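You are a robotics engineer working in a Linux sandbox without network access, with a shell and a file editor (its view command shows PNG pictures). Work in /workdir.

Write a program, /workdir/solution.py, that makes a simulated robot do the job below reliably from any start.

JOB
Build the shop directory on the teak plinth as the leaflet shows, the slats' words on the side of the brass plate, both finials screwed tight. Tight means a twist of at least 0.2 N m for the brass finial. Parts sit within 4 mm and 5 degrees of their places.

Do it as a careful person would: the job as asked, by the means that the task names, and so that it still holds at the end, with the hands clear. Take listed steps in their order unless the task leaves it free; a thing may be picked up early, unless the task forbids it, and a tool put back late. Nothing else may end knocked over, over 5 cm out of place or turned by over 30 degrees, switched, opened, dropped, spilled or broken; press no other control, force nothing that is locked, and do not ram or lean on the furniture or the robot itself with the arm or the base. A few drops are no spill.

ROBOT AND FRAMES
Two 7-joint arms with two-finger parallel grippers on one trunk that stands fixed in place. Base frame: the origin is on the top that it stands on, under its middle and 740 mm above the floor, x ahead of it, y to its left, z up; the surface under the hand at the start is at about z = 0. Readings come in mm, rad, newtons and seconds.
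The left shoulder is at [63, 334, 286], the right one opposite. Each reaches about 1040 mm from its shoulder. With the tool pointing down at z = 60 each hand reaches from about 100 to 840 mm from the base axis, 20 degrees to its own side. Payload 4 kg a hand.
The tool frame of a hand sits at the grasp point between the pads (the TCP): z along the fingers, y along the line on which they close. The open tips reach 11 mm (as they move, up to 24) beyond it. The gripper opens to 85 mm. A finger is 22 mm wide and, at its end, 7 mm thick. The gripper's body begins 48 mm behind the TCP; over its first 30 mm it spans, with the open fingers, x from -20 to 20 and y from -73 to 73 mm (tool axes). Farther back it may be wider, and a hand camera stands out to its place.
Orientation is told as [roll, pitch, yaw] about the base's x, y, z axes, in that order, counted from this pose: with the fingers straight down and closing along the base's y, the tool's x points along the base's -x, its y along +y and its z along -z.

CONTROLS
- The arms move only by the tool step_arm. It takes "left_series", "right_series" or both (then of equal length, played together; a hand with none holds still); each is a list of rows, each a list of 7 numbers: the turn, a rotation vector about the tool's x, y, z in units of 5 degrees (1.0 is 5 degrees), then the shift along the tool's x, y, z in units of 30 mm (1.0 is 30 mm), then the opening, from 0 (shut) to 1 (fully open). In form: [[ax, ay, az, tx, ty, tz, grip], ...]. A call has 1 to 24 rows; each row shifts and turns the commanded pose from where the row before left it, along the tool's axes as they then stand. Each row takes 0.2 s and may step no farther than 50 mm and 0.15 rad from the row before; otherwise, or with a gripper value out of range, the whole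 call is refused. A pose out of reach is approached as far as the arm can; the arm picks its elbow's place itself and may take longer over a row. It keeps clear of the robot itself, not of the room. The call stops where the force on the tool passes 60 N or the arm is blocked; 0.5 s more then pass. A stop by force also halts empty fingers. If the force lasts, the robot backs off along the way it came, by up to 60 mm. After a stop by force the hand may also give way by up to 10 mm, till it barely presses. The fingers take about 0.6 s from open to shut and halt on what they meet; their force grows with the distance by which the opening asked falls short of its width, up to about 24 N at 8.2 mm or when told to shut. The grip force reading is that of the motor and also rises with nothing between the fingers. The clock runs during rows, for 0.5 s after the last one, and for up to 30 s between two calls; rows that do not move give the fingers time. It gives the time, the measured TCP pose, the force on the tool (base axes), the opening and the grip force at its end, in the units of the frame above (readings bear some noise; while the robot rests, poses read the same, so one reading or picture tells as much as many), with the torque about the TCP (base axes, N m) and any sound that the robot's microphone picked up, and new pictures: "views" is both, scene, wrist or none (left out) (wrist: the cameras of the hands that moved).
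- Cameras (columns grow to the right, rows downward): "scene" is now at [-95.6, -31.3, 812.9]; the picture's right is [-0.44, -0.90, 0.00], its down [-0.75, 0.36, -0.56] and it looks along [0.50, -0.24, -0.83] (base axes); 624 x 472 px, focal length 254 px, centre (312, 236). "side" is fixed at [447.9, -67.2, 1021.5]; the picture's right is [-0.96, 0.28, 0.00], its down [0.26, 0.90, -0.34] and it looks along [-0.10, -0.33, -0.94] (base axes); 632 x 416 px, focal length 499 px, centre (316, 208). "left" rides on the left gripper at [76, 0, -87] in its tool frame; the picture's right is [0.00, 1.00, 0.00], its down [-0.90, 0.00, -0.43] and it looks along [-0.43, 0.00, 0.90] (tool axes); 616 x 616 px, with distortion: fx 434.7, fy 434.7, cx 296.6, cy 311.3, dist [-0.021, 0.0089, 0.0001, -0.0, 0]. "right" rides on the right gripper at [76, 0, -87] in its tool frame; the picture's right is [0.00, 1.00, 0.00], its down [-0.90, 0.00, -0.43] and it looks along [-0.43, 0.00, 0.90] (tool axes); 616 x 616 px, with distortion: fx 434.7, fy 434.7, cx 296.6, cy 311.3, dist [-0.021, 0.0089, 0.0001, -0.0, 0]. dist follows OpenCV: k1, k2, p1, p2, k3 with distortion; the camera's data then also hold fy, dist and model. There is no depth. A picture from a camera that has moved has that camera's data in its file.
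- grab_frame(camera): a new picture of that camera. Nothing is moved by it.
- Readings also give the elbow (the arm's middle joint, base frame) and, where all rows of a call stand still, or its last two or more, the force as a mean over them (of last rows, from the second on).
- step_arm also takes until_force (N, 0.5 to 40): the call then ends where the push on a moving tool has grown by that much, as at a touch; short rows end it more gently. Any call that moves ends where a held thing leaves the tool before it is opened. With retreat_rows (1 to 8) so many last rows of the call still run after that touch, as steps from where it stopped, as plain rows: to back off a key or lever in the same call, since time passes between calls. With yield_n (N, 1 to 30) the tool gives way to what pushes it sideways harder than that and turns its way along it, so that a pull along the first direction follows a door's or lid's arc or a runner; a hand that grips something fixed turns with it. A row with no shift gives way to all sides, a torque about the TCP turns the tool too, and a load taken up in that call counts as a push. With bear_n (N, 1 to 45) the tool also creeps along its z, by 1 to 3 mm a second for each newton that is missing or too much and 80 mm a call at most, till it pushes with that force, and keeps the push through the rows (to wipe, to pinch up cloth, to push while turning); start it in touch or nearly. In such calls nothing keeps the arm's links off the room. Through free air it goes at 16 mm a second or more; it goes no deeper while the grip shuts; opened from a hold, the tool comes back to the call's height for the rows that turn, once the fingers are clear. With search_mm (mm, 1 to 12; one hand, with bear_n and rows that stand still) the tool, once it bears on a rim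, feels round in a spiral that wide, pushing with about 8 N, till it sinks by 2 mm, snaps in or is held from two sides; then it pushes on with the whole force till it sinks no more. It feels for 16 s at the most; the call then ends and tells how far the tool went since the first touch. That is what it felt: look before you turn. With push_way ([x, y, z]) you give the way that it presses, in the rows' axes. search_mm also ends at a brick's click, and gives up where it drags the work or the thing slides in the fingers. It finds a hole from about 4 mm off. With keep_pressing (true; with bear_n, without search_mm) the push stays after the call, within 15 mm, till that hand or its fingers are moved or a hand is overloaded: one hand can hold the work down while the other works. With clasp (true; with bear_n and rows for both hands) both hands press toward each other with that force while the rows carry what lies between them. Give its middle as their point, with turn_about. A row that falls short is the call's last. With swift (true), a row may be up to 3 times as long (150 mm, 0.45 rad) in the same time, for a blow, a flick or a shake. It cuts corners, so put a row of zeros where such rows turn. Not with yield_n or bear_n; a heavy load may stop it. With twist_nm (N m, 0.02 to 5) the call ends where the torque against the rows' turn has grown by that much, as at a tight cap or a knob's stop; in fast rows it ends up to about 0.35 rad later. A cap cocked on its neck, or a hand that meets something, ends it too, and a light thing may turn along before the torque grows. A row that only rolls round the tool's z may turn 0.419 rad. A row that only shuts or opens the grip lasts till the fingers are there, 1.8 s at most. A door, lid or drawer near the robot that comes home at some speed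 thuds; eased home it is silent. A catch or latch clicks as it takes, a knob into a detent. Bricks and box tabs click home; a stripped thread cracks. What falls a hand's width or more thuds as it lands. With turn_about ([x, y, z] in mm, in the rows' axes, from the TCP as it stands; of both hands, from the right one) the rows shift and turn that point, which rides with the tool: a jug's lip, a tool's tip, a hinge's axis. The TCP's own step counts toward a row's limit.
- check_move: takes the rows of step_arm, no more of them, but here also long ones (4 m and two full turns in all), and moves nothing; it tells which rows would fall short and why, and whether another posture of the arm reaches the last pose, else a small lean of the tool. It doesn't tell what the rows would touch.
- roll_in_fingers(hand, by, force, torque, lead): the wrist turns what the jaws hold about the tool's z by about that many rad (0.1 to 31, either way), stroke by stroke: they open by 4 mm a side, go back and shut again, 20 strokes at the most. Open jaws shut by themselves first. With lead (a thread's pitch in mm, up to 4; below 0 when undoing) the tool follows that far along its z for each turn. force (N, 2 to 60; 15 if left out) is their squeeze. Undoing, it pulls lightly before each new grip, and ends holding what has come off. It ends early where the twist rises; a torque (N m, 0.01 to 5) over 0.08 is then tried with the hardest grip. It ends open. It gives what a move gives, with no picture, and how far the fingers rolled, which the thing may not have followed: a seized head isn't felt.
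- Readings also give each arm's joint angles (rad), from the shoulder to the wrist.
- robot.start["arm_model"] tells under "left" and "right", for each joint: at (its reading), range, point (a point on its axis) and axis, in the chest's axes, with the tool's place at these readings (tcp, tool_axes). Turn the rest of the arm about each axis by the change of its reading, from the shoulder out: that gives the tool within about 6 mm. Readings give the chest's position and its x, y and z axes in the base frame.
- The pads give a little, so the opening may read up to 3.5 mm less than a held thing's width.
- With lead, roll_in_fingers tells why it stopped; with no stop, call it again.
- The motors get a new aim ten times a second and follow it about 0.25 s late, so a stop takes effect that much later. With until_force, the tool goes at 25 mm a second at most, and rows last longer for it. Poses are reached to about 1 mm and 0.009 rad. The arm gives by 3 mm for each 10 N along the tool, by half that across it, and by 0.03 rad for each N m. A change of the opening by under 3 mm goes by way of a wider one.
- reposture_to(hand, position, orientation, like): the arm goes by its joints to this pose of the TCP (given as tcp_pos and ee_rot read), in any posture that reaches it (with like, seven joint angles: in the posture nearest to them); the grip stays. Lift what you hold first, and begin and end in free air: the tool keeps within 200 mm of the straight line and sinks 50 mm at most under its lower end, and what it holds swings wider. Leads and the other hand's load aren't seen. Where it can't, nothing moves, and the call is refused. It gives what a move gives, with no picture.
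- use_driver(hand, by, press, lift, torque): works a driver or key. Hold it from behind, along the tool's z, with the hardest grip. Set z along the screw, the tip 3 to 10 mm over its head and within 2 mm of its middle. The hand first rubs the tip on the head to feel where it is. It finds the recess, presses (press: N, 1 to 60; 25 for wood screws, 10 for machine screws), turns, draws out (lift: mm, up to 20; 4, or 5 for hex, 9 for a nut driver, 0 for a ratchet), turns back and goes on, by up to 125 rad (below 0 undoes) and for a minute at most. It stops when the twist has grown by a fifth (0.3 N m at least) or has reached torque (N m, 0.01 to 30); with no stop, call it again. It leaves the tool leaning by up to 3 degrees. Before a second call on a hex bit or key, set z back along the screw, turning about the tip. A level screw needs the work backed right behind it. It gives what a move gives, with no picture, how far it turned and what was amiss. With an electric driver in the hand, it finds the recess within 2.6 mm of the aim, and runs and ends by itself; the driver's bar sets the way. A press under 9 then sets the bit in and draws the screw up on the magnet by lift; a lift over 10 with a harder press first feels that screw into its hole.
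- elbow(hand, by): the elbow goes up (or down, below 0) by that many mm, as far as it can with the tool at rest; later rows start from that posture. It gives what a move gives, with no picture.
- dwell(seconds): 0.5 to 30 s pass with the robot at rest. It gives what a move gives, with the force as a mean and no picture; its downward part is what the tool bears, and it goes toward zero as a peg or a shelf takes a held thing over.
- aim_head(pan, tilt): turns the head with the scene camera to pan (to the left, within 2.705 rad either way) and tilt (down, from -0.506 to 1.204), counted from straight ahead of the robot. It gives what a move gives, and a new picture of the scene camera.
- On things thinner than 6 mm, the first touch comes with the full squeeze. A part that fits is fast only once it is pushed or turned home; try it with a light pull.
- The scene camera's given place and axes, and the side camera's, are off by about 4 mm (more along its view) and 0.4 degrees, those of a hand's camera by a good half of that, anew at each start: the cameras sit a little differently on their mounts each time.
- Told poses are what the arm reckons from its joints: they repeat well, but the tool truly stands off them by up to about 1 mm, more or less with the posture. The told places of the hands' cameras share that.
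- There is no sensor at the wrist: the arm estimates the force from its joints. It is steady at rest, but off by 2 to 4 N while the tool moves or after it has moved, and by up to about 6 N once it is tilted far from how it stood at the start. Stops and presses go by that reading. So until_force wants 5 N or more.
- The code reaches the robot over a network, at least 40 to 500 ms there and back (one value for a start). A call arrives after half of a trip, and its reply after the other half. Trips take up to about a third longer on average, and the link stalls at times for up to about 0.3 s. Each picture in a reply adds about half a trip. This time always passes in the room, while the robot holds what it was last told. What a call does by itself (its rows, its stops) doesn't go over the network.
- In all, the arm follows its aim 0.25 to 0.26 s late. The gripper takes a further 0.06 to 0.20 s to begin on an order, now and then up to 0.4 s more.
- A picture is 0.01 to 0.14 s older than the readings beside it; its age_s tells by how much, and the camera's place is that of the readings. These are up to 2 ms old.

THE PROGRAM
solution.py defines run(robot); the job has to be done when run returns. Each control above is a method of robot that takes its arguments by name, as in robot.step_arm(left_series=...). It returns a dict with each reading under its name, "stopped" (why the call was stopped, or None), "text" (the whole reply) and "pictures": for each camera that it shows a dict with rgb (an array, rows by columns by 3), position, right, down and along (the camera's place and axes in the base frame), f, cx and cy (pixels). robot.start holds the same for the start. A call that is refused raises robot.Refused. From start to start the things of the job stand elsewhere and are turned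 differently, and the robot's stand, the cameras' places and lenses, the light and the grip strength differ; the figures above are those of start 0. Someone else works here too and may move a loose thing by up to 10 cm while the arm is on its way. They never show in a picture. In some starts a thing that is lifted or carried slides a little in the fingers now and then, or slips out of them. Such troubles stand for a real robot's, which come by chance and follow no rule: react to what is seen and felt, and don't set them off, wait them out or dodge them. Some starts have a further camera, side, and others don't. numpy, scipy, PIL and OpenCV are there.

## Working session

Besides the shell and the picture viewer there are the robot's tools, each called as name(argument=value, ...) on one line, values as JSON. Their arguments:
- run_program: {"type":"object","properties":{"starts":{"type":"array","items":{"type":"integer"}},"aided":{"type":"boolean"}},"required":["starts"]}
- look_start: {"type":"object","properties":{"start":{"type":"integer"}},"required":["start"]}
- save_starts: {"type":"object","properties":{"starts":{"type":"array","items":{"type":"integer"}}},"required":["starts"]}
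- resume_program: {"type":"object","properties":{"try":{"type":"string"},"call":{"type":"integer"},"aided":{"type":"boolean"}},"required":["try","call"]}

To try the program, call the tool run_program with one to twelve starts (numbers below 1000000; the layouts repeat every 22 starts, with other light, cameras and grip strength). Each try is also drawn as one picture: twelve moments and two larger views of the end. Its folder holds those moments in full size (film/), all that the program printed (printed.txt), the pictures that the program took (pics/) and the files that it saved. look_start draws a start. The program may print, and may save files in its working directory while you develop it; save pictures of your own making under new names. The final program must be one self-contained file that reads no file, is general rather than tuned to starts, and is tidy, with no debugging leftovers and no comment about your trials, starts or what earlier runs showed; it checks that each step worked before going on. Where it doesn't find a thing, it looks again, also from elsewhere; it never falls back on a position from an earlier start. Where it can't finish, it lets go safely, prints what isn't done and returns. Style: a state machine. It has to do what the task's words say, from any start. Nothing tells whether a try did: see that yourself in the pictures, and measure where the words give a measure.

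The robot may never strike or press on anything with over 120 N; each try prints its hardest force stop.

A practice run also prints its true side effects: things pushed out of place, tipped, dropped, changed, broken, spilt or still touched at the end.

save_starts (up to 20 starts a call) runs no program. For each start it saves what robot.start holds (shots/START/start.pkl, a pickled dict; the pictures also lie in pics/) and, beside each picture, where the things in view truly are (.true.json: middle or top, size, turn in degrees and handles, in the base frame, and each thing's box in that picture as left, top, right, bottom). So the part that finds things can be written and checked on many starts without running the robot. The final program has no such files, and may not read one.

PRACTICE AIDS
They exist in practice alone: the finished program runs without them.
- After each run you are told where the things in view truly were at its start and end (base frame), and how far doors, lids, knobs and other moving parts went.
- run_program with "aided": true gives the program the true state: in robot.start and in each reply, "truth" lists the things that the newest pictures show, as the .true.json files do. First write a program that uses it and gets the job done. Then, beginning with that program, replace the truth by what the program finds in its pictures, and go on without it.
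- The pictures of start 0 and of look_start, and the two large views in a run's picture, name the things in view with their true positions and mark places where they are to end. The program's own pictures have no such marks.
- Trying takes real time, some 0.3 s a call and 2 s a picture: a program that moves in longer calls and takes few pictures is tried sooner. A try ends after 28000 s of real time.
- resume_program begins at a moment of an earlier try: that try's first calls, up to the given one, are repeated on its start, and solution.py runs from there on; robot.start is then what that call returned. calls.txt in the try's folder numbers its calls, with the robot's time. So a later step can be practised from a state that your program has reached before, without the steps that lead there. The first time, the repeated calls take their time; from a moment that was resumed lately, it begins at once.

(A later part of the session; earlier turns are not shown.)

run_program(starts=[0,1,2,9,28,30,37,43,11,21,5,14], aided=true)

```text
start 0: the program ran to its end; ended at 1904 s after 2140 calls; force stops 0; side effects: none; picture: runs/022_start0/film.png
truly, at the start (base frame, mm): teak plinth middle [333.0, -377.0, 20.0], turned -39.0 degrees; top rail middle [400.0, -630.0, 7.0], turned -25.0 degrees; grooved post middle [605.0, -411.0, 112.0], turned -43.0 degrees; grooved post middle [664.0, -465.0, 112.0], turned -43.0 degrees; name slat middle [112.0, -148.0, 21.0], turned -43.0 degrees; name slat middle [55.0, -210.0, 21.0], turned -43.0 degrees; name slat middle [198.0, -56.0, 21.0], turned -43.0 degrees; name slat middle [141.0, -117.0, 21.0], turned -43.0 degrees; name slat middle [83.0, -179.0, 21.0], turned -43.0 degrees; name slat middle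 [169.0, -87.0, 21.0], turned -43.0 degrees; brass finial middle [483.0, -588.0, 12.0], turned -13.0 degrees; brass finial middle [639.0, -593.0, 12.0], turned -47.0 degrees; directory leaflet middle [648.0, -187.0, 133.0], turned -43.0 degrees; post holder middle [634.0, -438.0, 16.0], turned -43.0 degrees
truly, at the end (base frame, mm): teak plinth middle [333.0, -377.0, 20.0], turned -39.0 degrees; top rail middle [334.0, -376.0, 203.0], turned -39.0 degrees; grooved post middle [273.0, -327.0, 115.0], turned -40.0 degrees; grooved post middle [395.0, -427.0, 115.0], turned 140.0 degrees; name slat middle [334.0, -377.0, 52.0], turned -39.0 degrees; name slat middle [334.0, -377.0, 78.0], turned -39.0 degrees; name slat middle [334.0, -376.0, 104.0], turned -39.0 degrees; name slat middle [334.0, -376.0, 130.0], turned -39.0 degrees; name slat middle [334.0, -376.0, 156.0], turned -39.0 degrees; name slat middle [334.0, -376.0, 182.0], turned -39.0 degrees; brass finial middle [271.0, -325.0, 222.0], turned 87.0 degrees; brass finial middle [397.0, -429.0, 226.0], turned 155.0 degrees; slat holder middle [125.0, -134.0, 9.0], turned -43.0 degrees; post holder middle [634.0, -438.0, 16.0], turned -43.0 degrees
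515 Trouble: the fingers did not get hold of the first finial.
634 Trouble: the right arm did not get where it should (it fell short).
637 Trouble: the right arm did not get where it should (it fell short).
791 Trouble: the right arm finds no way to [ 362. -639.  380.].
1041 Trouble: the right arm finds no way to [ 362. -639.  380.].
1291 Trouble: the right arm finds no way to [ 362. -639.  380.].
1541 Trouble: the right arm finds no way to [ 362. -639.  380.].
1791 Trouble: the right arm finds no way to [ 362. -639.  380.].
2041 Trouble: the right arm finds no way to [ 362. -639.  380.].
Traceback (most recent call last):
  File "solution.py", line 2284, in run
    JOB.run()
    ~~~~~~~^^
  File "solution.py", line 1892, in run
    state = getattr(self, "on_" + state.name.lower())()
  File "solution.py", line 2212, in g
    if before: before(self,*a,**k)
               ~~~~~~^^^^^^^^^^^^^
  File "solution.py", line 2231, in _st
    if SPY.last['time_s']>TIME_CAP and n!='LEAVE': raise RuntimeError('time cap')
                                                   ^^^^^^^^^^^^^^^^^^^^^^^^^^^^^^
RuntimeError: time cap

start 1: the program ran to its end; ended at 1932 s after 1779 calls; force stops 0; side effects: none; picture: runs/022_start1/film.png
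truly, at the start (base frame, mm): teak plinth middle [134.0, -537.0, 20.0], turned -80.0 degrees; top rail middle [3.0, -676.0, 7.0], turned -86.0 degrees; grooved post middle [232.0, -792.0, 112.0], turned -63.0 degrees; grooved post middle [268.0, -864.0, 112.0], turned -63.0 degrees; name slat middle [36.0, -180.0, 21.0], turned -104.0 degrees; name slat middle [-46.0, -160.0, 21.0], turned -104.0 degrees; name slat middle [158.0, -210.0, 21.0], turned -104.0 degrees; name slat middle [77.0, -190.0, 21.0], turned -104.0 degrees; name slat middle [-5.0, -170.0, 21.0], turned -104.0 degrees; name slat middle [117.0, -200.0, 21.0], turned -104.0 degrees; brass finial middle [115.0, -727.0, 12.0], turned -124.0 degrees; brass finial middle [93.0, -818.0, 12.0], turned -101.0 degrees; directory leaflet middle [378.0, -506.0, 133.0], turned -84.0 degrees; reflective tape roll middle [510.0, -20.0, 13.0], turned -90.0 degrees
truly, at the end (base frame, mm): teak plinth middle [134.0, -538.0, 20.0], turned -80.0 degrees; top rail middle [135.0, -537.0, 203.0], turned -80.0 degrees; grooved post middle [121.0, -460.0, 115.0], turned -81.0 degrees; grooved post middle [148.0, -615.0, 115.0], turned 99.0 degrees; name slat middle [135.0, -537.0, 52.0], turned -80.0 degrees; name slat middle [135.0, -537.0, 78.0], turned -80.0 degrees; name slat middle [135.0, -538.0, 104.0], turned -80.0 degrees; name slat middle [135.0, -537.0, 130.0], turned -80.0 degrees; name slat middle [135.0, -538.0, 156.0], turned -80.0 degrees; name slat middle [135.0, -537.0, 182.0], turned -80.0 degrees; brass finial middle [121.0, -457.0, 222.0], turned -36.0 degrees; brass finial middle [149.0, -618.0, 226.0], turned 104.0 degrees; post holder middle [250.0, -828.0, 16.0], turned -63.0 degrees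; directory leaflet middle [378.0, -506.0, 133.0], turned -84.0 degrees
664 Trouble: the right arm did not get where it should (it fell short).
1058 Trouble: the right arm did not get where it should (it fell short).
1112 Trouble: the right arm did not get where it should (it fell short).
1544 Trouble: the right arm did not get where it should (it fell short).
1547 Trouble: the right arm did not get where it should (it fell short).
Traceback (most recent call last):
  File "solution.py", line 2284, in run
    JOB.run()
    ~~~~~~~^^
  File "solution.py", line 1892, in run
    state = getattr(self, "on_" + state.name.lower())()
  File "solution.py", line 2212, in g
    if before: before(self,*a,**k)
               ~~~~~~^^^^^^^^^^^^^
  File "solution.py", line 2231, in _st
    if SPY.last['time_s']>TIME_CAP and n!='LEAVE': raise RuntimeError('time cap')
                                                   ^^^^^^^^^^^^^^^^^^^^^^^^^^^^^^
RuntimeError: time cap

start 2: the program ran to its end; ended at 1894 s after 1418 calls; force stops 0; side effects: none; picture: runs/022_start2/film.png
truly, at the start (base frame, mm): teak plinth middle [321.0, -377.0, 20.0], turned -26.0 degrees; top rail middle [458.0, -694.0, 7.0], turned -28.0 degrees; grooved post middle [643.0, -520.0, 112.0], turned -45.0 degrees; grooved post middle [700.0, -577.0, 112.0], turned -45.0 degrees; name slat middle [135.0, -92.0, 21.0], turned -50.0 degrees; name slat middle [71.0, -146.0, 21.0], turned -50.0 degrees; name slat middle [232.0, -10.0, 21.0], turned -50.0 degrees; name slat middle [167.0, -65.0, 21.0], turned -50.0 degrees; name slat middle [103.0, -119.0, 21.0], turned -50.0 degrees; name slat middle [200.0, -37.0, 21.0], turned -50.0 degrees; brass finial middle [503.0, -531.0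, 12.0], turned -78.0 degrees; brass finial middle [541.0, -463.0, 12.0], turned -19.0 degrees; directory leaflet middle [595.0, -248.0, 133.0], turned -44.0 degrees; post holder middle [672.0, -549.0, 16.0], turned -45.0 degrees; slat holder middle [151.0, -78.0, 9.0], turned -50.0 degrees
truly, at the end (base frame, mm): teak plinth middle [321.0, -377.0, 20.0], turned -26.0 degrees; top rail middle [322.0, -375.0, 203.0], turned -26.0 degrees; grooved post middle [250.0, -342.0, 115.0], turned -27.0 degrees; grooved post middle [392.0, -410.0, 115.0], turned 154.0 degrees; name slat middle [322.0, -376.0, 52.0], turned -26.0 degrees; name slat middle [321.0, -376.0, 78.0], turned -25.0 degrees; name slat middle [321.0, -376.0, 104.0], turned -25.0 degrees; name slat middle [321.0, -376.0, 130.0], turned -26.0 degrees; name slat middle [321.0, -376.0, 156.0], turned -26.0 degrees; name slat middle [321.0, -376.0, 182.0], turned -26.0 degrees; brass finial middle [395.0, -411.0, 222.0], turned -12.0 degrees; brass finial middle [247.0, -341.0, 222.0], turned 10.0 degrees
645 Trouble: the right arm did not get where it should (it fell short).
648 Trouble: the right arm did not get where it should (it fell short).
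868 Trouble: the right arm did not get where it should (it fell short).
871 Trouble: the right arm did not get where it should (it fell short).
1025 Trouble: the right arm finds no way to [ 367. -639.  380.].
1344 Trouble: the second finial is nowhere to be seen.
1418 The directory is built.

start 9: the program ran to its end; ended at 1926 s after 1229 calls; force stops 0; side effects: none; picture: runs/022_start9/film.png
truly, at the start (base frame, mm): teak plinth middle [315.0, -363.0, 20.0], turned -16.0 degrees; top rail middle [509.0, -632.0, 7.0], turned -32.0 degrees; grooved post middle [604.0, -456.0, 112.0], turned -73.0 degrees; grooved post middle [628.0, -532.0, 112.0], turned -73.0 degrees; name slat middle [163.0, -67.0, 21.0], turned -39.0 degrees; name slat middle [110.0, -132.0, 21.0], turned -39.0 degrees; name slat middle [243.0, 30.0, 21.0], turned -39.0 degrees; name slat middle [190.0, -35.0, 21.0], turned -39.0 degrees; name slat middle [137.0, -100.0, 21.0], turned -39.0 degrees; name slat middle [217.0, -2.0, 21.0], turned -39.0 degrees; brass finial middle [363.0, -567.0, 12.0], turned -39.0 degrees; brass finial middle [600.0, -616.0, 12.0], turned -38.0 degrees; directory leaflet middle [498.0, -162.0, 133.0], turned -40.0 degrees; post holder middle [616.0, -494.0, 16.0], turned -73.0 degrees
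truly, at the end (base frame, mm): teak plinth middle [315.0, -363.0, 20.0], turned -16.0 degrees; top rail middle [316.0, -362.0, 203.0], turned -16.0 degrees; grooved post middle [240.0, -341.0, 115.0], turned -17.0 degrees; grooved post middle [391.0, -384.0, 115.0], turned 163.0 degrees; name slat middle [315.0, -363.0, 52.0], turned -16.0 degrees; name slat middle [315.0, -363.0, 78.0], turned -16.0 degrees; name slat middle [315.0, -363.0, 104.0], turned -16.0 degrees; name slat middle [315.0, -363.0, 130.0], turned -16.0 degrees; name slat middle [315.0, -363.0, 156.0], turned -16.0 degrees; name slat middle [315.0, -363.0, 182.0], turned -16.0 degrees; brass finial middle [237.0, -340.0, 222.0], turned 50.0 degrees; brass finial middle [394.0, -385.0, 223.0], turned -60.0 degrees; directory leaflet middle [498.0, -162.0, 133.0], turned -40.0 degrees; slat holder middle [176.0, -51.0, 9.0], turned -39.0 degrees
730 Trouble: the right arm did not get where it should (it fell short).
733 Trouble: the right arm did not get where it should (it fell short).
1087 Trouble: the second finial is nowhere to be seen.
1121 Trouble: the right arm did not get where it should (it fell short).
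1124 Trouble: the right arm did not get where it should (it fell short).
Traceback (most recent call last):
  File "solution.py", line 2284, in run
    JOB.run()
    ~~~~~~~^^
  File "solution.py", line 1892, in run
    state = getattr(self, "on_" + state.name.lower())()
  File "solution.py", line 2212, in g
    if before: before(self,*a,**k)
               ~~~~~~^^^^^^^^^^^^^
  File "solution.py", line 2231, in _st
    if SPY.last['time_s']>TIME_CAP and n!='LEAVE': raise RuntimeError('time cap')
                                                   ^^^^^^^^^^^^^^^^^^^^^^^^^^^^^^
RuntimeError: time cap

start 28: the program ran to its end; ended at 1951 s after 1367 calls; force stops 0; side effects: none; picture: runs/022_start28/film.png
truly, at the start (base frame, mm): teak plinth middle [290.0, -365.0, 20.0], turned -57.0 degrees; top rail middle [472.0, -636.0, 7.0], turned -48.0 degrees; grooved post middle [495.0, -435.0, 112.0], turned -29.0 degrees; grooved post middle [565.0, -474.0, 112.0], turned -29.0 degrees; name slat middle [123.0, -131.0, 21.0], turned -54.0 degrees; name slat middle [56.0, -181.0, 21.0], turned -54.0 degrees; name slat middle [225.0, -56.0, 21.0], turned -54.0 degrees; name slat middle [157.0, -106.0, 21.0], turned -54.0 degrees; name slat middle [90.0, -156.0, 21.0], turned -54.0 degrees; name slat middle [191.0, -81.0, 21.0], turned -54.0 degrees; brass finial middle [445.0, -539.0, 12.0], turned -47.0 degrees; brass finial middle [332.0, -602.0, 12.0], turned -21.0 degrees; directory leaflet middle [529.0, -192.0, 133.0], turned -42.0 degrees; post holder middle [530.0, -454.0, 16.0], turned -29.0 degrees
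truly, at the end (base frame, mm): teak plinth middle [290.0, -365.0, 20.0], turned -57.0 degrees; top rail middle [290.0, -364.0, 203.0], turned -57.0 degrees; grooved post middle [247.0, -299.0, 115.0], turned -57.0 degrees; grooved post middle [333.0, -431.0, 115.0], turned 122.0 degrees; name slat middle [290.0, -365.0, 52.0], turned -57.0 degrees; name slat middle [290.0, -364.0, 78.0], turned -57.0 degrees; name slat middle [290.0, -364.0, 104.0], turned -57.0 degrees; name slat middle [290.0, -364.0, 130.0], turned -57.0 degrees; name slat middle [290.0, -364.0, 156.0], turned -57.0 degrees; name slat middle [290.0, -364.0, 182.0], turned -57.0 degrees; brass finial middle [245.0, -296.0, 222.0], turned 42.0 degrees; brass finial middle [335.0, -433.0, 226.0], turned -152.0 degrees; post holder middle [530.0, -454.0, 16.0], turned -29.0 degrees; directory leaflet middle [529.0, -192.0, 133.0], turned -42.0 degrees
627 Trouble: the right arm did not get where it should (it fell short).
630 Trouble: the right arm did not get where it should (it fell short).
898 Trouble: the right arm finds no way to [ 335. -433.  299.].
1146 Trouble: the right arm finds no way to [ 335. -433.  299.].
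Traceback (most recent call last):
  File "solution.py", line 2284, in run
    JOB.run()
    ~~~~~~~^^
  File "solution.py", line 1892, in run
    state = getattr(self, "on_" + state.name.lower())()
  File "solution.py", line 2212, in g
    if before: before(self,*a,**k)
               ~~~~~~^^^^^^^^^^^^^
  File "solution.py", line 2231, in _st
    if SPY.last['time_s']>TIME_CAP and n!='LEAVE': raise RuntimeError('time cap')
                                                   ^^^^^^^^^^^^^^^^^^^^^^^^^^^^^^
RuntimeError: time cap

start 30: the program ran to its end; ended at 1696 s after 1351 calls; force stops 0; side effects: none; picture: runs/022_start30/film.png
truly, at the start (base frame, mm): teak plinth middle [354.0, -377.0, 20.0], turned -38.0 degrees; top rail middle [413.0, -608.0, 7.0], turned -34.0 degrees; grooved post middle [595.0, -533.0, 112.0], turned -62.0 degrees; grooved post middle [633.0, -603.0, 112.0], turned -62.0 degrees; name slat middle [147.0, -94.0, 21.0], turned -39.0 degrees; name slat middle [94.0, -159.0, 21.0], turned -39.0 degrees; name slat middle [227.0, 4.0, 21.0], turned -39.0 degrees; name slat middle [174.0, -61.0, 21.0], turned -39.0 degrees; name slat middle [121.0, -126.0, 21.0], turned -39.0 degrees; name slat middle [200.0, -29.0, 21.0], turned -39.0 degrees; brass finial middle [469.0, -527.0, 12.0], turned -26.0 degrees; brass finial middle [543.0, -630.0, 12.0], turned -65.0 degrees; directory leaflet middle [518.0, -173.0, 133.0], turned -60.0 degrees; post holder middle [614.0, -568.0, 16.0], turned -62.0 degrees
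truly, at the end (base frame, mm): teak plinth middle [354.0, -377.0, 20.0], turned -38.0 degrees; top rail middle [413.0, -608.0, 7.0], turned -34.0 degrees; grooved post middle [292.0, -327.0, 115.0], turned -38.0 degrees; grooved post middle [416.0, -425.0, 115.0], turned 142.0 degrees; name slat middle [354.0, -376.0, 52.0], turned -38.0 degrees; name slat middle [355.0, -376.0, 78.0], turned -38.0 degrees; name slat middle [355.0, -376.0, 104.0], turned -38.0 degrees; name slat middle [354.0, -376.0, 130.0], turned -38.0 degrees; name slat middle [136.0, -114.0, 21.0], turned -39.0 degrees; name slat middle [216.0, -17.0, 21.0], turned -39.0 degrees; brass finial middle [469.0, -527.0, 12.0], turned -26.0 degrees; brass finial middle [543.0, -630.0, 12.0], turned -65.0 degrees; post holder middle [541.0, -485.0, 16.0], turned -54.0 degrees
65 Trouble: the first post does not sit in the fingers as it should.
67 Trouble: the first post slipped out of the fingers.
535 Trouble: the yellow slat slipped out of the fingers.
689 Trouble: the green slat slipped out of the fingers.
894 Trouble: the left arm did not get where it should (stopped in row 14 (left hand): the arm was blocked (upper arm on something outside); the commanded pose is now the measured one).
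949 Trouble: the left arm did not get where it should (stopped in row 14 (left hand): the arm was blocked (upper arm on something outside); the commanded pose is now the measured one).
1004 Trouble: the left arm did not get where it should (stopped in row 14 (left hand): the arm was blocked (upper arm on something outside); the commanded pose is now the measured one).
1059 Trouble: the left arm did not get where it should (stopped in row 14 (left hand): the arm was blocked (upper arm on something outside); the commanded pose is now the measured one).
1114 Trouble: the left arm did not get where it should (stopped in row 14 (left hand): the arm was blocked (upper arm on something outside); the commanded pose is now the measured one).
1169 Trouble: the left arm did not get where it should (stopped in row 14 (left hand): the arm was blocked (upper arm on something outside); the commanded pose is now the measured one).
1234 Trouble: the left arm did not get where it should (stopped in row 14 (left hand): the arm was blocked (upper arm on something outside); the commanded pose is now the measured one).
1289 Trouble: the left arm did not get where it should (stopped in row 14 (left hand): the arm was blocked (upper arm on something outside); the commanded pose is now the measured one).
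1344 Trouble: the left arm did not get where it should (stopped in row 14 (left hand): the arm was blocked (upper arm on something outside); the commanded pose is now the measured one).
1351 Not done: red slat, black slat, top rail, first finial, second finial.

start 37: the program ran to its end; ended at 1763 s after 1029 calls; force stops 0; side effects: none; picture: runs/022_start37/film.png
truly, at the start (base frame, mm): teak plinth middle [327.0, -298.0, 20.0], turned -24.0 degrees; top rail middle [421.0, -631.0, 7.0], turned -74.0 degrees; grooved post middle [624.0, -524.0, 112.0], turned -79.0 degrees; grooved post middle [639.0, -602.0, 112.0], turned -79.0 degrees; name slat middle [111.0, -95.0, 21.0], turned -46.0 degrees; name slat middle [51.0, -154.0, 21.0], turned -46.0 degrees; name slat middle [201.0, -7.0, 21.0], turned -46.0 degrees; name slat middle [141.0, -66.0, 21.0], turned -46.0 degrees; name slat middle [81.0, -125.0, 21.0], turned -46.0 degrees; name slat middle [171.0, -37.0, 21.0], turned -46.0 degrees; brass finial middle [318.0, -492.0, 12.0], turned -15.0 degrees; brass finial middle [487.0, -506.0, 12.0], turned -54.0 degrees; directory leaflet middle [621.0, -201.0, 133.0], turned -48.0 degrees; post holder middle [632.0, -563.0, 16.0], turned -79.0 degrees
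truly, at the end (base frame, mm): teak plinth middle [327.0, -298.0, 20.0], turned -24.0 degrees; top rail middle [327.0, -297.0, 203.0], turned -24.0 degrees; grooved post middle [255.0, -266.0, 115.0], turned -25.0 degrees; grooved post middle [399.0, -330.0, 115.0], turned 155.0 degrees; name slat middle [327.0, -298.0, 52.0], turned -24.0 degrees; name slat middle [327.0, -298.0, 78.0], turned -24.0 degrees; name slat middle [327.0, -298.0, 104.0], turned -24.0 degrees; name slat middle [327.0, -298.0, 130.0], turned -24.0 degrees; name slat middle [327.0, -298.0, 156.0], turned -24.0 degrees; name slat middle [327.0, -298.0, 182.0], turned -24.0 degrees; brass finial middle [402.0, -331.0, 222.0], turned 73.0 degrees; brass finial middle [253.0, -265.0, 222.0], turned 42.0 degrees
591 Trouble: the right arm did not get where it should (it fell short).
594 Trouble: the right arm did not get where it should (it fell short).
805 Trouble: the right arm did not get where it should (it fell short).
808 Trouble: the right arm did not get where it should (it fell short).
1029 The directory is built.

start 43: the program ran to its end; ended at 1937 s after 1283 calls; force stops 0; side effects: none; picture: runs/022_start43/film.png
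truly, at the start (base frame, mm): teak plinth middle [326.0, -346.0, 20.0], turned -42.0 degrees; top rail middle [387.0, -637.0, 7.0], turned -48.0 degrees; grooved post middle [529.0, -462.0, 112.0], turned -40.0 degrees; grooved post middle [590.0, -513.0, 112.0], turned -40.0 degrees; name slat middle [127.0, -106.0, 21.0], turned -37.0 degrees; name slat middle [77.0, -174.0, 21.0], turned -37.0 degrees; name slat middle [202.0, -5.0, 21.0], turned -37.0 degrees; name slat middle [152.0, -73.0, 21.0], turned -37.0 degrees; name slat middle [102.0, -140.0, 21.0], turned -37.0 degrees; name slat middle [177.0, -39.0, 21.0], turned -37.0 degrees; brass finial middle [452.0, -552.0, 12.0], turned -44.0 degrees; brass finial middle [510.0, -613.0, 12.0], turned -39.0 degrees; directory leaflet middle [515.0, -175.0, 133.0], turned -43.0 degrees; post holder middle [560.0, -487.0, 16.0], turned -40.0 degrees
truly, at the end (base frame, mm): teak plinth middle [326.0, -346.0, 20.0], turned -42.0 degrees; top rail middle [326.0, -345.0, 203.0], turned -42.0 degrees; grooved post middle [268.0, -292.0, 115.0], turned -42.0 degrees; grooved post middle [384.0, -399.0, 115.0], turned 137.0 degrees; name slat middle [326.0, -345.0, 52.0], turned -43.0 degrees; name slat middle [326.0, -346.0, 78.0], turned -42.0 degrees; name slat middle [326.0, -346.0, 104.0], turned -43.0 degrees; name slat middle [326.0, -346.0, 130.0], turned -42.0 degrees; name slat middle [326.0, -345.0, 156.0], turned -42.0 degrees; name slat middle [326.0, -345.0, 182.0], turned -43.0 degrees; brass finial middle [266.0, -290.0, 222.0], turned 34.0 degrees; brass finial middle [386.0, -401.0, 223.0], turned -51.0 degrees; directory leaflet middle [515.0, -175.0, 133.0], turned -43.0 degrees; post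 holder middle [560.0, -487.0, 16.0], turned -40.0 degrees; slat holder middle [140.0, -90.0, 9.0], turned -37.0 degrees
872 Trouble: the right arm did not get where it should (it fell short).
875 Trouble: the right arm did not get where it should (it fell short).
1084 Trouble: the right arm did not get where it should (it fell short).
1087 Trouble: the right arm did not get where it should (it fell short).
Traceback (most recent call last):
  File "solution.py", line 2284, in run
    JOB.run()
    ~~~~~~~^^
  File "solution.py", line 1892, in run
    state = getattr(self, "on_" + state.name.lower())()
  File "solution.py", line 2212, in g
    if before: before(self,*a,**k)
               ~~~~~~^^^^^^^^^^^^^
  File "solution.py", line 2231, in _st
    if SPY.last['time_s']>TIME_CAP and n!='LEAVE': raise RuntimeError('time cap')
                                                   ^^^^^^^^^^^^^^^^^^^^^^^^^^^^^^
RuntimeError: time cap

start 11: the program ran to its end; ended at 1705 s after 1183 calls; force stops 0; side effects: none; picture: runs/022_start11/film.png
truly, at the start (base frame, mm): teak plinth middle [371.0, -333.0, 20.0], turned -56.0 degrees; top rail middle [306.0, -565.0, 7.0], turned -35.0 degrees; grooved post middle [616.0, -479.0, 112.0], turned -39.0 degrees; grooved post middle [678.0, -529.0, 112.0], turned -39.0 degrees; name slat middle [189.0, -176.0, 21.0], turned -52.0 degrees; name slat middle [123.0, -228.0, 21.0], turned -52.0 degrees; name slat middle [289.0, -99.0, 21.0], turned -52.0 degrees; name slat middle [223.0, -150.0, 21.0], turned -52.0 degrees; name slat middle [156.0, -202.0, 21.0], turned -52.0 degrees; name slat middle [256.0, -125.0, 21.0], turned -52.0 degrees; brass finial middle [515.0, -541.0, 12.0], turned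 -47.0 degrees; brass finial middle [543.0, -588.0, 12.0], turned -74.0 degrees; directory leaflet middle [554.0, -148.0, 133.0], turned -47.0 degrees; post holder middle [647.0, -504.0, 16.0], turned -39.0 degrees
truly, at the end (base frame, mm): teak plinth middle [371.0, -333.0, 20.0], turned -56.0 degrees; top rail middle [372.0, -332.0, 203.0], turned -56.0 degrees; grooved post middle [328.0, -267.0, 115.0], turned -57.0 degrees; grooved post middle [415.0, -398.0, 115.0], turned 123.0 degrees; name slat middle [372.0, -333.0, 52.0], turned -56.0 degrees; name slat middle [372.0, -333.0, 78.0], turned -56.0 degrees; name slat middle [371.0, -332.0, 104.0], turned -56.0 degrees; name slat middle [371.0, -333.0, 130.0], turned -56.0 degrees; name slat middle [371.0, -333.0, 156.0], turned -56.0 degrees; name slat middle [371.0, -333.0, 182.0], turned -56.0 degrees; brass finial middle [417.0, -401.0, 222.0], turned 15.0 degrees; brass finial middle [326.0, -265.0, 222.0], turned 37.0 degrees
573 Trouble: the right arm did not get where it should (it fell short).
576 Trouble: the right arm did not get where it should (it fell short).
656 Trouble: the right arm did not get where it should (it fell short).
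680 Trouble: the right arm did not get where it should (it fell short).
751 Trouble: the right arm did not get where it should (it fell short).
961 Trouble: the right arm did not get where it should (it fell short).
1183 The directory is built.

start 21: the program ran to its end; ended at 1797 s after 1036 calls; force stops 0; side effects: none; picture: runs/022_start21/film.png
truly, at the start (base frame, mm): teak plinth middle [326.0, -346.0, 20.0], turned -42.0 degrees; top rail middle [387.0, -637.0, 7.0], turned -48.0 degrees; grooved post middle [529.0, -462.0, 112.0], turned -40.0 degrees; grooved post middle [590.0, -513.0, 112.0], turned -40.0 degrees; name slat middle [127.0, -106.0, 21.0], turned -37.0 degrees; name slat middle [77.0, -174.0, 21.0], turned -37.0 degrees; name slat middle [202.0, -5.0, 21.0], turned -37.0 degrees; name slat middle [152.0, -73.0, 21.0], turned -37.0 degrees; name slat middle [102.0, -140.0, 21.0], turned -37.0 degrees; name slat middle [177.0, -39.0, 21.0], turned -37.0 degrees; brass finial middle [452.0, -552.0, 12.0], turned -44.0 degrees; brass finial middle [510.0, -613.0, 12.0], turned -39.0 degrees; directory leaflet middle [515.0, -175.0, 133.0], turned -43.0 degrees; post holder middle [560.0, -487.0, 16.0], turned -40.0 degrees
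truly, at the end (base frame, mm): teak plinth middle [326.0, -346.0, 20.0], turned -42.0 degrees; top rail middle [326.0, -345.0, 203.0], turned -42.0 degrees; grooved post middle [268.0, -293.0, 115.0], turned -42.0 degrees; grooved post middle [384.0, -398.0, 115.0], turned 137.0 degrees; name slat middle [326.0, -346.0, 52.0], turned -42.0 degrees; name slat middle [326.0, -346.0, 78.0], turned -42.0 degrees; name slat middle [326.0, -345.0, 104.0], turned -42.0 degrees; name slat middle [326.0, -345.0, 130.0], turned -42.0 degrees; name slat middle [326.0, -345.0, 156.0], turned -42.0 degrees; name slat middle [326.0, -345.0, 182.0], turned -42.0 degrees; brass finial middle [386.0, -400.0, 222.0], turned 38.0 degrees; brass finial middle [266.0, -291.0, 222.0], turned 51.0 degrees; post holder middle [560.0, -487.0, 16.0], turned -40.0 degrees
598 Trouble: the right arm did not get where it should (it fell short).
601 Trouble: the right arm did not get where it should (it fell short).
812 Trouble: the right arm did not get where it should (it fell short).
815 Trouble: the right arm did not get where it should (it fell short).
1036 The directory is built.

start 5: the program ran to its end; ended at 1970 s after 1309 calls; force stops 0; side effects: none; picture: runs/022_start5/film.png
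truly, at the start (base frame, mm): teak plinth middle [381.0, -387.0, 20.0], turned -60.0 degrees; top rail middle [415.0, -685.0, 7.0], turned -61.0 degrees; grooved post middle [658.0, -468.0, 112.0], turned -44.0 degrees; grooved post middle [716.0, -523.0, 112.0], turned -44.0 degrees; name slat middle [86.0, -116.0, 21.0], turned -39.0 degrees; name slat middle [33.0, -182.0, 21.0], turned -39.0 degrees; name slat middle [165.0, -18.0, 21.0], turned -39.0 degrees; name slat middle [113.0, -84.0, 21.0], turned -39.0 degrees; name slat middle [60.0, -149.0, 21.0], turned -39.0 degrees; name slat middle [139.0, -51.0, 21.0], turned -39.0 degrees; brass finial middle [537.0, -533.0, 12.0], turned -42.0 degrees; brass finial middle [504.0, -587.0, 12.0], turned -24.0 degrees; directory leaflet middle [530.0, -165.0, 133.0], turned -47.0 degrees; post holder middle [687.0, -495.0, 16.0], turned -44.0 degrees
truly, at the end (base frame, mm): teak plinth middle [381.0, -387.0, 20.0], turned -60.0 degrees; top rail middle [382.0, -386.0, 203.0], turned -60.0 degrees; grooved post middle [342.0, -318.0, 115.0], turned -61.0 degrees; grooved post middle [421.0, -455.0, 115.0], turned 119.0 degrees; name slat middle [381.0, -386.0, 52.0], turned -60.0 degrees; name slat middle [381.0, -386.0, 78.0], turned -60.0 degrees; name slat middle [381.0, -386.0, 104.0], turned -60.0 degrees; name slat middle [381.0, -386.0, 130.0], turned -60.0 degrees; name slat middle [381.0, -386.0, 156.0], turned -60.0 degrees; name slat middle [381.0, -386.0, 182.0], turned -60.0 degrees; brass finial middle [422.0, -457.0, 223.0], turned -51.0 degrees; brass finial middle [341.0, -315.0, 222.0], turned 75.0 degrees; directory leaflet middle [530.0, -165.0, 133.0], turned -47.0 degrees; post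 holder middle [687.0, -495.0, 16.0], turned -44.0 degrees
572 Trouble: the right arm did not get where it should (it fell short).
575 Trouble: the right arm did not get where it should (it fell short).
631 Trouble: the right arm did not get where it should (it fell short).
834 Trouble: the right arm did not get where it should (stopped in row 8 (right hand): the force on the tool changed by as much as was asked; the commanded pose now lies on the row's line, as far along as the tool got).
1097 Trouble: the right arm did not get where it should (it fell short).
1100 Trouble: the right arm did not get where it should (it fell short).
1309 Trouble: the right arm did not get where it should (it fell short).
Traceback (most recent call last):
  File "solution.py", line 2284, in run
    JOB.run()
    ~~~~~~~^^
  File "solution.py", line 1892, in run
    state = getattr(self, "on_" + state.name.lower())()
  File "solution.py", line 2212, in g
    if before: before(self,*a,**k)
               ~~~~~~^^^^^^^^^^^^^
  File "solution.py", line 2231, in _st
    if SPY.last['time_s']>TIME_CAP and n!='LEAVE': raise RuntimeError('time cap')
                                                   ^^^^^^^^^^^^^^^^^^^^^^^^^^^^^^
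RuntimeError: time cap

start 14: the program ran to its end; ended at 924 s after 442 calls; force stops 0; side effects: none; picture: runs/022_start14/film.png
truly, at the start (base frame, mm): teak plinth middle [36.0, -528.0, 20.0], turned -79.0 degrees; top rail middle [-160.0, -716.0, 7.0], turned -93.0 degrees; grooved post middle [167.0, -806.0, 112.0], turned -96.0 degrees; grooved post middle [158.0, -885.0, 112.0], turned -96.0 degrees; name slat middle [-9.0, -175.0, 21.0], turned -94.0 degrees; name slat middle [-93.0, -169.0, 21.0], turned -94.0 degrees; name slat middle [116.0, -183.0, 21.0], turned -94.0 degrees; name slat middle [32.0, -178.0, 21.0], turned -94.0 degrees; name slat middle [-51.0, -172.0, 21.0], turned -94.0 degrees; name slat middle [74.0, -180.0, 21.0], turned -94.0 degrees; brass finial middle [15.0, -769.0, 12.0], turned -127.0 degrees; brass finial middle [37.0, -833.0, 12.0], turned -111.0 degrees; directory leaflet middle [326.0, -498.0, 133.0], turned -106.0 degrees; reflective tape roll middle [410.0, -20.0, 13.0], turned -90.0 degrees
truly, at the end (base frame, mm): teak plinth middle [36.0, -528.0, 20.0], turned -79.0 degrees; top rail middle [-160.0, -716.0, 7.0], turned -93.0 degrees; grooved post middle [21.0, -450.0, 115.0], turned -79.0 degrees; grooved post middle [51.0, -605.0, 115.0], turned 101.0 degrees; name slat middle [-13.0, -220.0, 21.0], turned -94.0 degrees; name slat middle [-93.0, -169.0, 21.0], turned -94.0 degrees; name slat middle [116.0, -183.0, 21.0], turned -94.0 degrees; name slat middle [32.0, -178.0, 21.0], turned -94.0 degrees; name slat middle [-51.0, -172.0, 21.0], turned -94.0 degrees; name slat middle [74.0, -181.0, 21.0], turned -94.0 degrees; brass finial middle [15.0, -769.0, 12.0],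 turned -127.0 degrees; brass finial middle [37.0, -833.0, 12.0], turned -111.0 degrees; directory leaflet middle [326.0, -498.0, 133.0], turned -106.0 degrees
169 Trouble: no hand can get at the blue slat.
203 Trouble: no hand can get at the blue slat.
237 Trouble: no hand can get at the blue slat.
271 Trouble: no hand can get at the blue slat.
306 Trouble: no hand can get at the blue slat.
339 Trouble: no hand can get at the blue slat.
372 Trouble: no hand can get at the blue slat.
406 Trouble: no hand can get at the blue slat.
440 Trouble: no hand can get at the blue slat.
442 Not done: blue slat, yellow slat, green slat, white slat, red slat, black slat, top rail, first finial, second finial.
```

```bash
cd /workdir && cat lg.sh && grep -n "^==\|^##" runs/022_start21/log.txt | tail -50
```

```text
# usage: lg.sh RUN FROM_CALL TO_CALL
python - "$@" <<'P'
import sys,re,glob
f=sorted(glob.glob('runs/%s*'%sys.argv[1]))[0];a,b=int(sys.argv[2]),int(sys.argv[3]);n=0;no=0
for l in open(f+'/log.txt'):
    m=re.match(r'== \w+ call (\d+)',l)
    if m: n=int(m.group(1))
    if a<=n<b:
        if l.startswith('   no '):
            no+=1
            if no>1: continue
            l=re.sub(r'nothing was moved|would fall short','',l)
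        else:
            if no>1: print('   (%d no)'%no)
            no=0
        if l.startswith('   el ') and len(sys.argv)<5: continue
        if l.startswith('   STOP') and 'changed by as much' in l or l.startswith('== CHOOSE'): continue
        print(l.rstrip()[:175])
P
420:== LOCATE call 372 t=668 cpu=14 red slat
434:== PLAN call 389 t=697 cpu=14 red slat
435:== FIT call 390 t=697 cpu=14 red slat
461:== LOCATE call 414 t=744 cpu=14 red slat
470:## 423 The red slat is in place.
471:== CHOOSE call 423 t=761 cpu=15 red slat
472:== LOCATE call 423 t=761 cpu=15 black slat
482:== PLAN call 431 t=774 cpu=15 black slat
483:== FIT call 432 t=774 cpu=15 black slat
508:== LOCATE call 453 t=814 cpu=16 black slat
519:## 463 The black slat is in place.
520:== CHOOSE call 463 t=832 cpu=16 black slat
521:== LOCATE call 463 t=832 cpu=16 top rail
531:== PLAN call 474 t=849 cpu=17 top rail
532:== FIT call 475 t=849 cpu=17 top rail
555:== LOCATE call 492 t=884 cpu=17 top rail
563:## 502 The top rail is in place.
564:== CHOOSE call 502 t=899 cpu=17 top rail
565:== LOCATE call 502 t=899 cpu=17 first finial
573:== PLAN call 509 t=911 cpu=18 first finial
574:== FIT call 510 t=911 cpu=18 first finial
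611:== SCREW call 536 t=956 cpu=18 first finial
636:== LOCATE call 547 t=1146 cpu=19 first finial
646:## 556 The first finial is in place.
647:== CHOOSE call 556 t=1165 cpu=19 first finial
648:== LOCATE call 556 t=1165 cpu=19 second finial
657:== PLAN call 567 t=1184 cpu=20 second finial
658:== FIT call 568 t=1184 cpu=20 second finial
696:== SCREW call 595 t=1230 cpu=20 second finial
704:## 598 Trouble: the right arm did not get where it should (it fell short).
705:== RECOVER call 598 t=1299 cpu=20 second finial
710:## 601 Trouble: the right arm did not get where it should (it fell short).
711:== RECOVER call 601 t=1303 cpu=20 second finial
714:== FIND_PLINTH call 603 t=1305 cpu=20 second finial
934:== CHOOSE call 798 t=1471 cpu=26 second finial
935:== LOCATE call 798 t=1471 cpu=26 second finial
941:== SCREW call 804 t=1481 cpu=26 second finial
953:## 812 Trouble: the right arm did not get where it should (it fell short).
954:== RECOVER call 812 t=1560 cpu=27 second finial
959:## 815 Trouble: the right arm did not get where it should (it fell short).
960:== RECOVER call 815 t=1564 cpu=27 second finial
963:== FIND_PLINTH call 817 t=1566 cpu=27 second finial
1181:== CHOOSE call 1010 t=1727 cpu=32 second finial
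1182:== LOCATE call 1010 t=1727 cpu=32 second finial
1189:== SCREW call 1017 t=1739 cpu=32 second finial
1201:== LOCATE call 1024 t=1778 cpu=32 second finial
1208:## 1031 The second finial is in place.
1209:== CHOOSE call 1031 t=1788 cpu=33 second finial
1210:== LEAVE call 1031 t=1788 cpu=33 
1215:## 1036 The directory is built.
```

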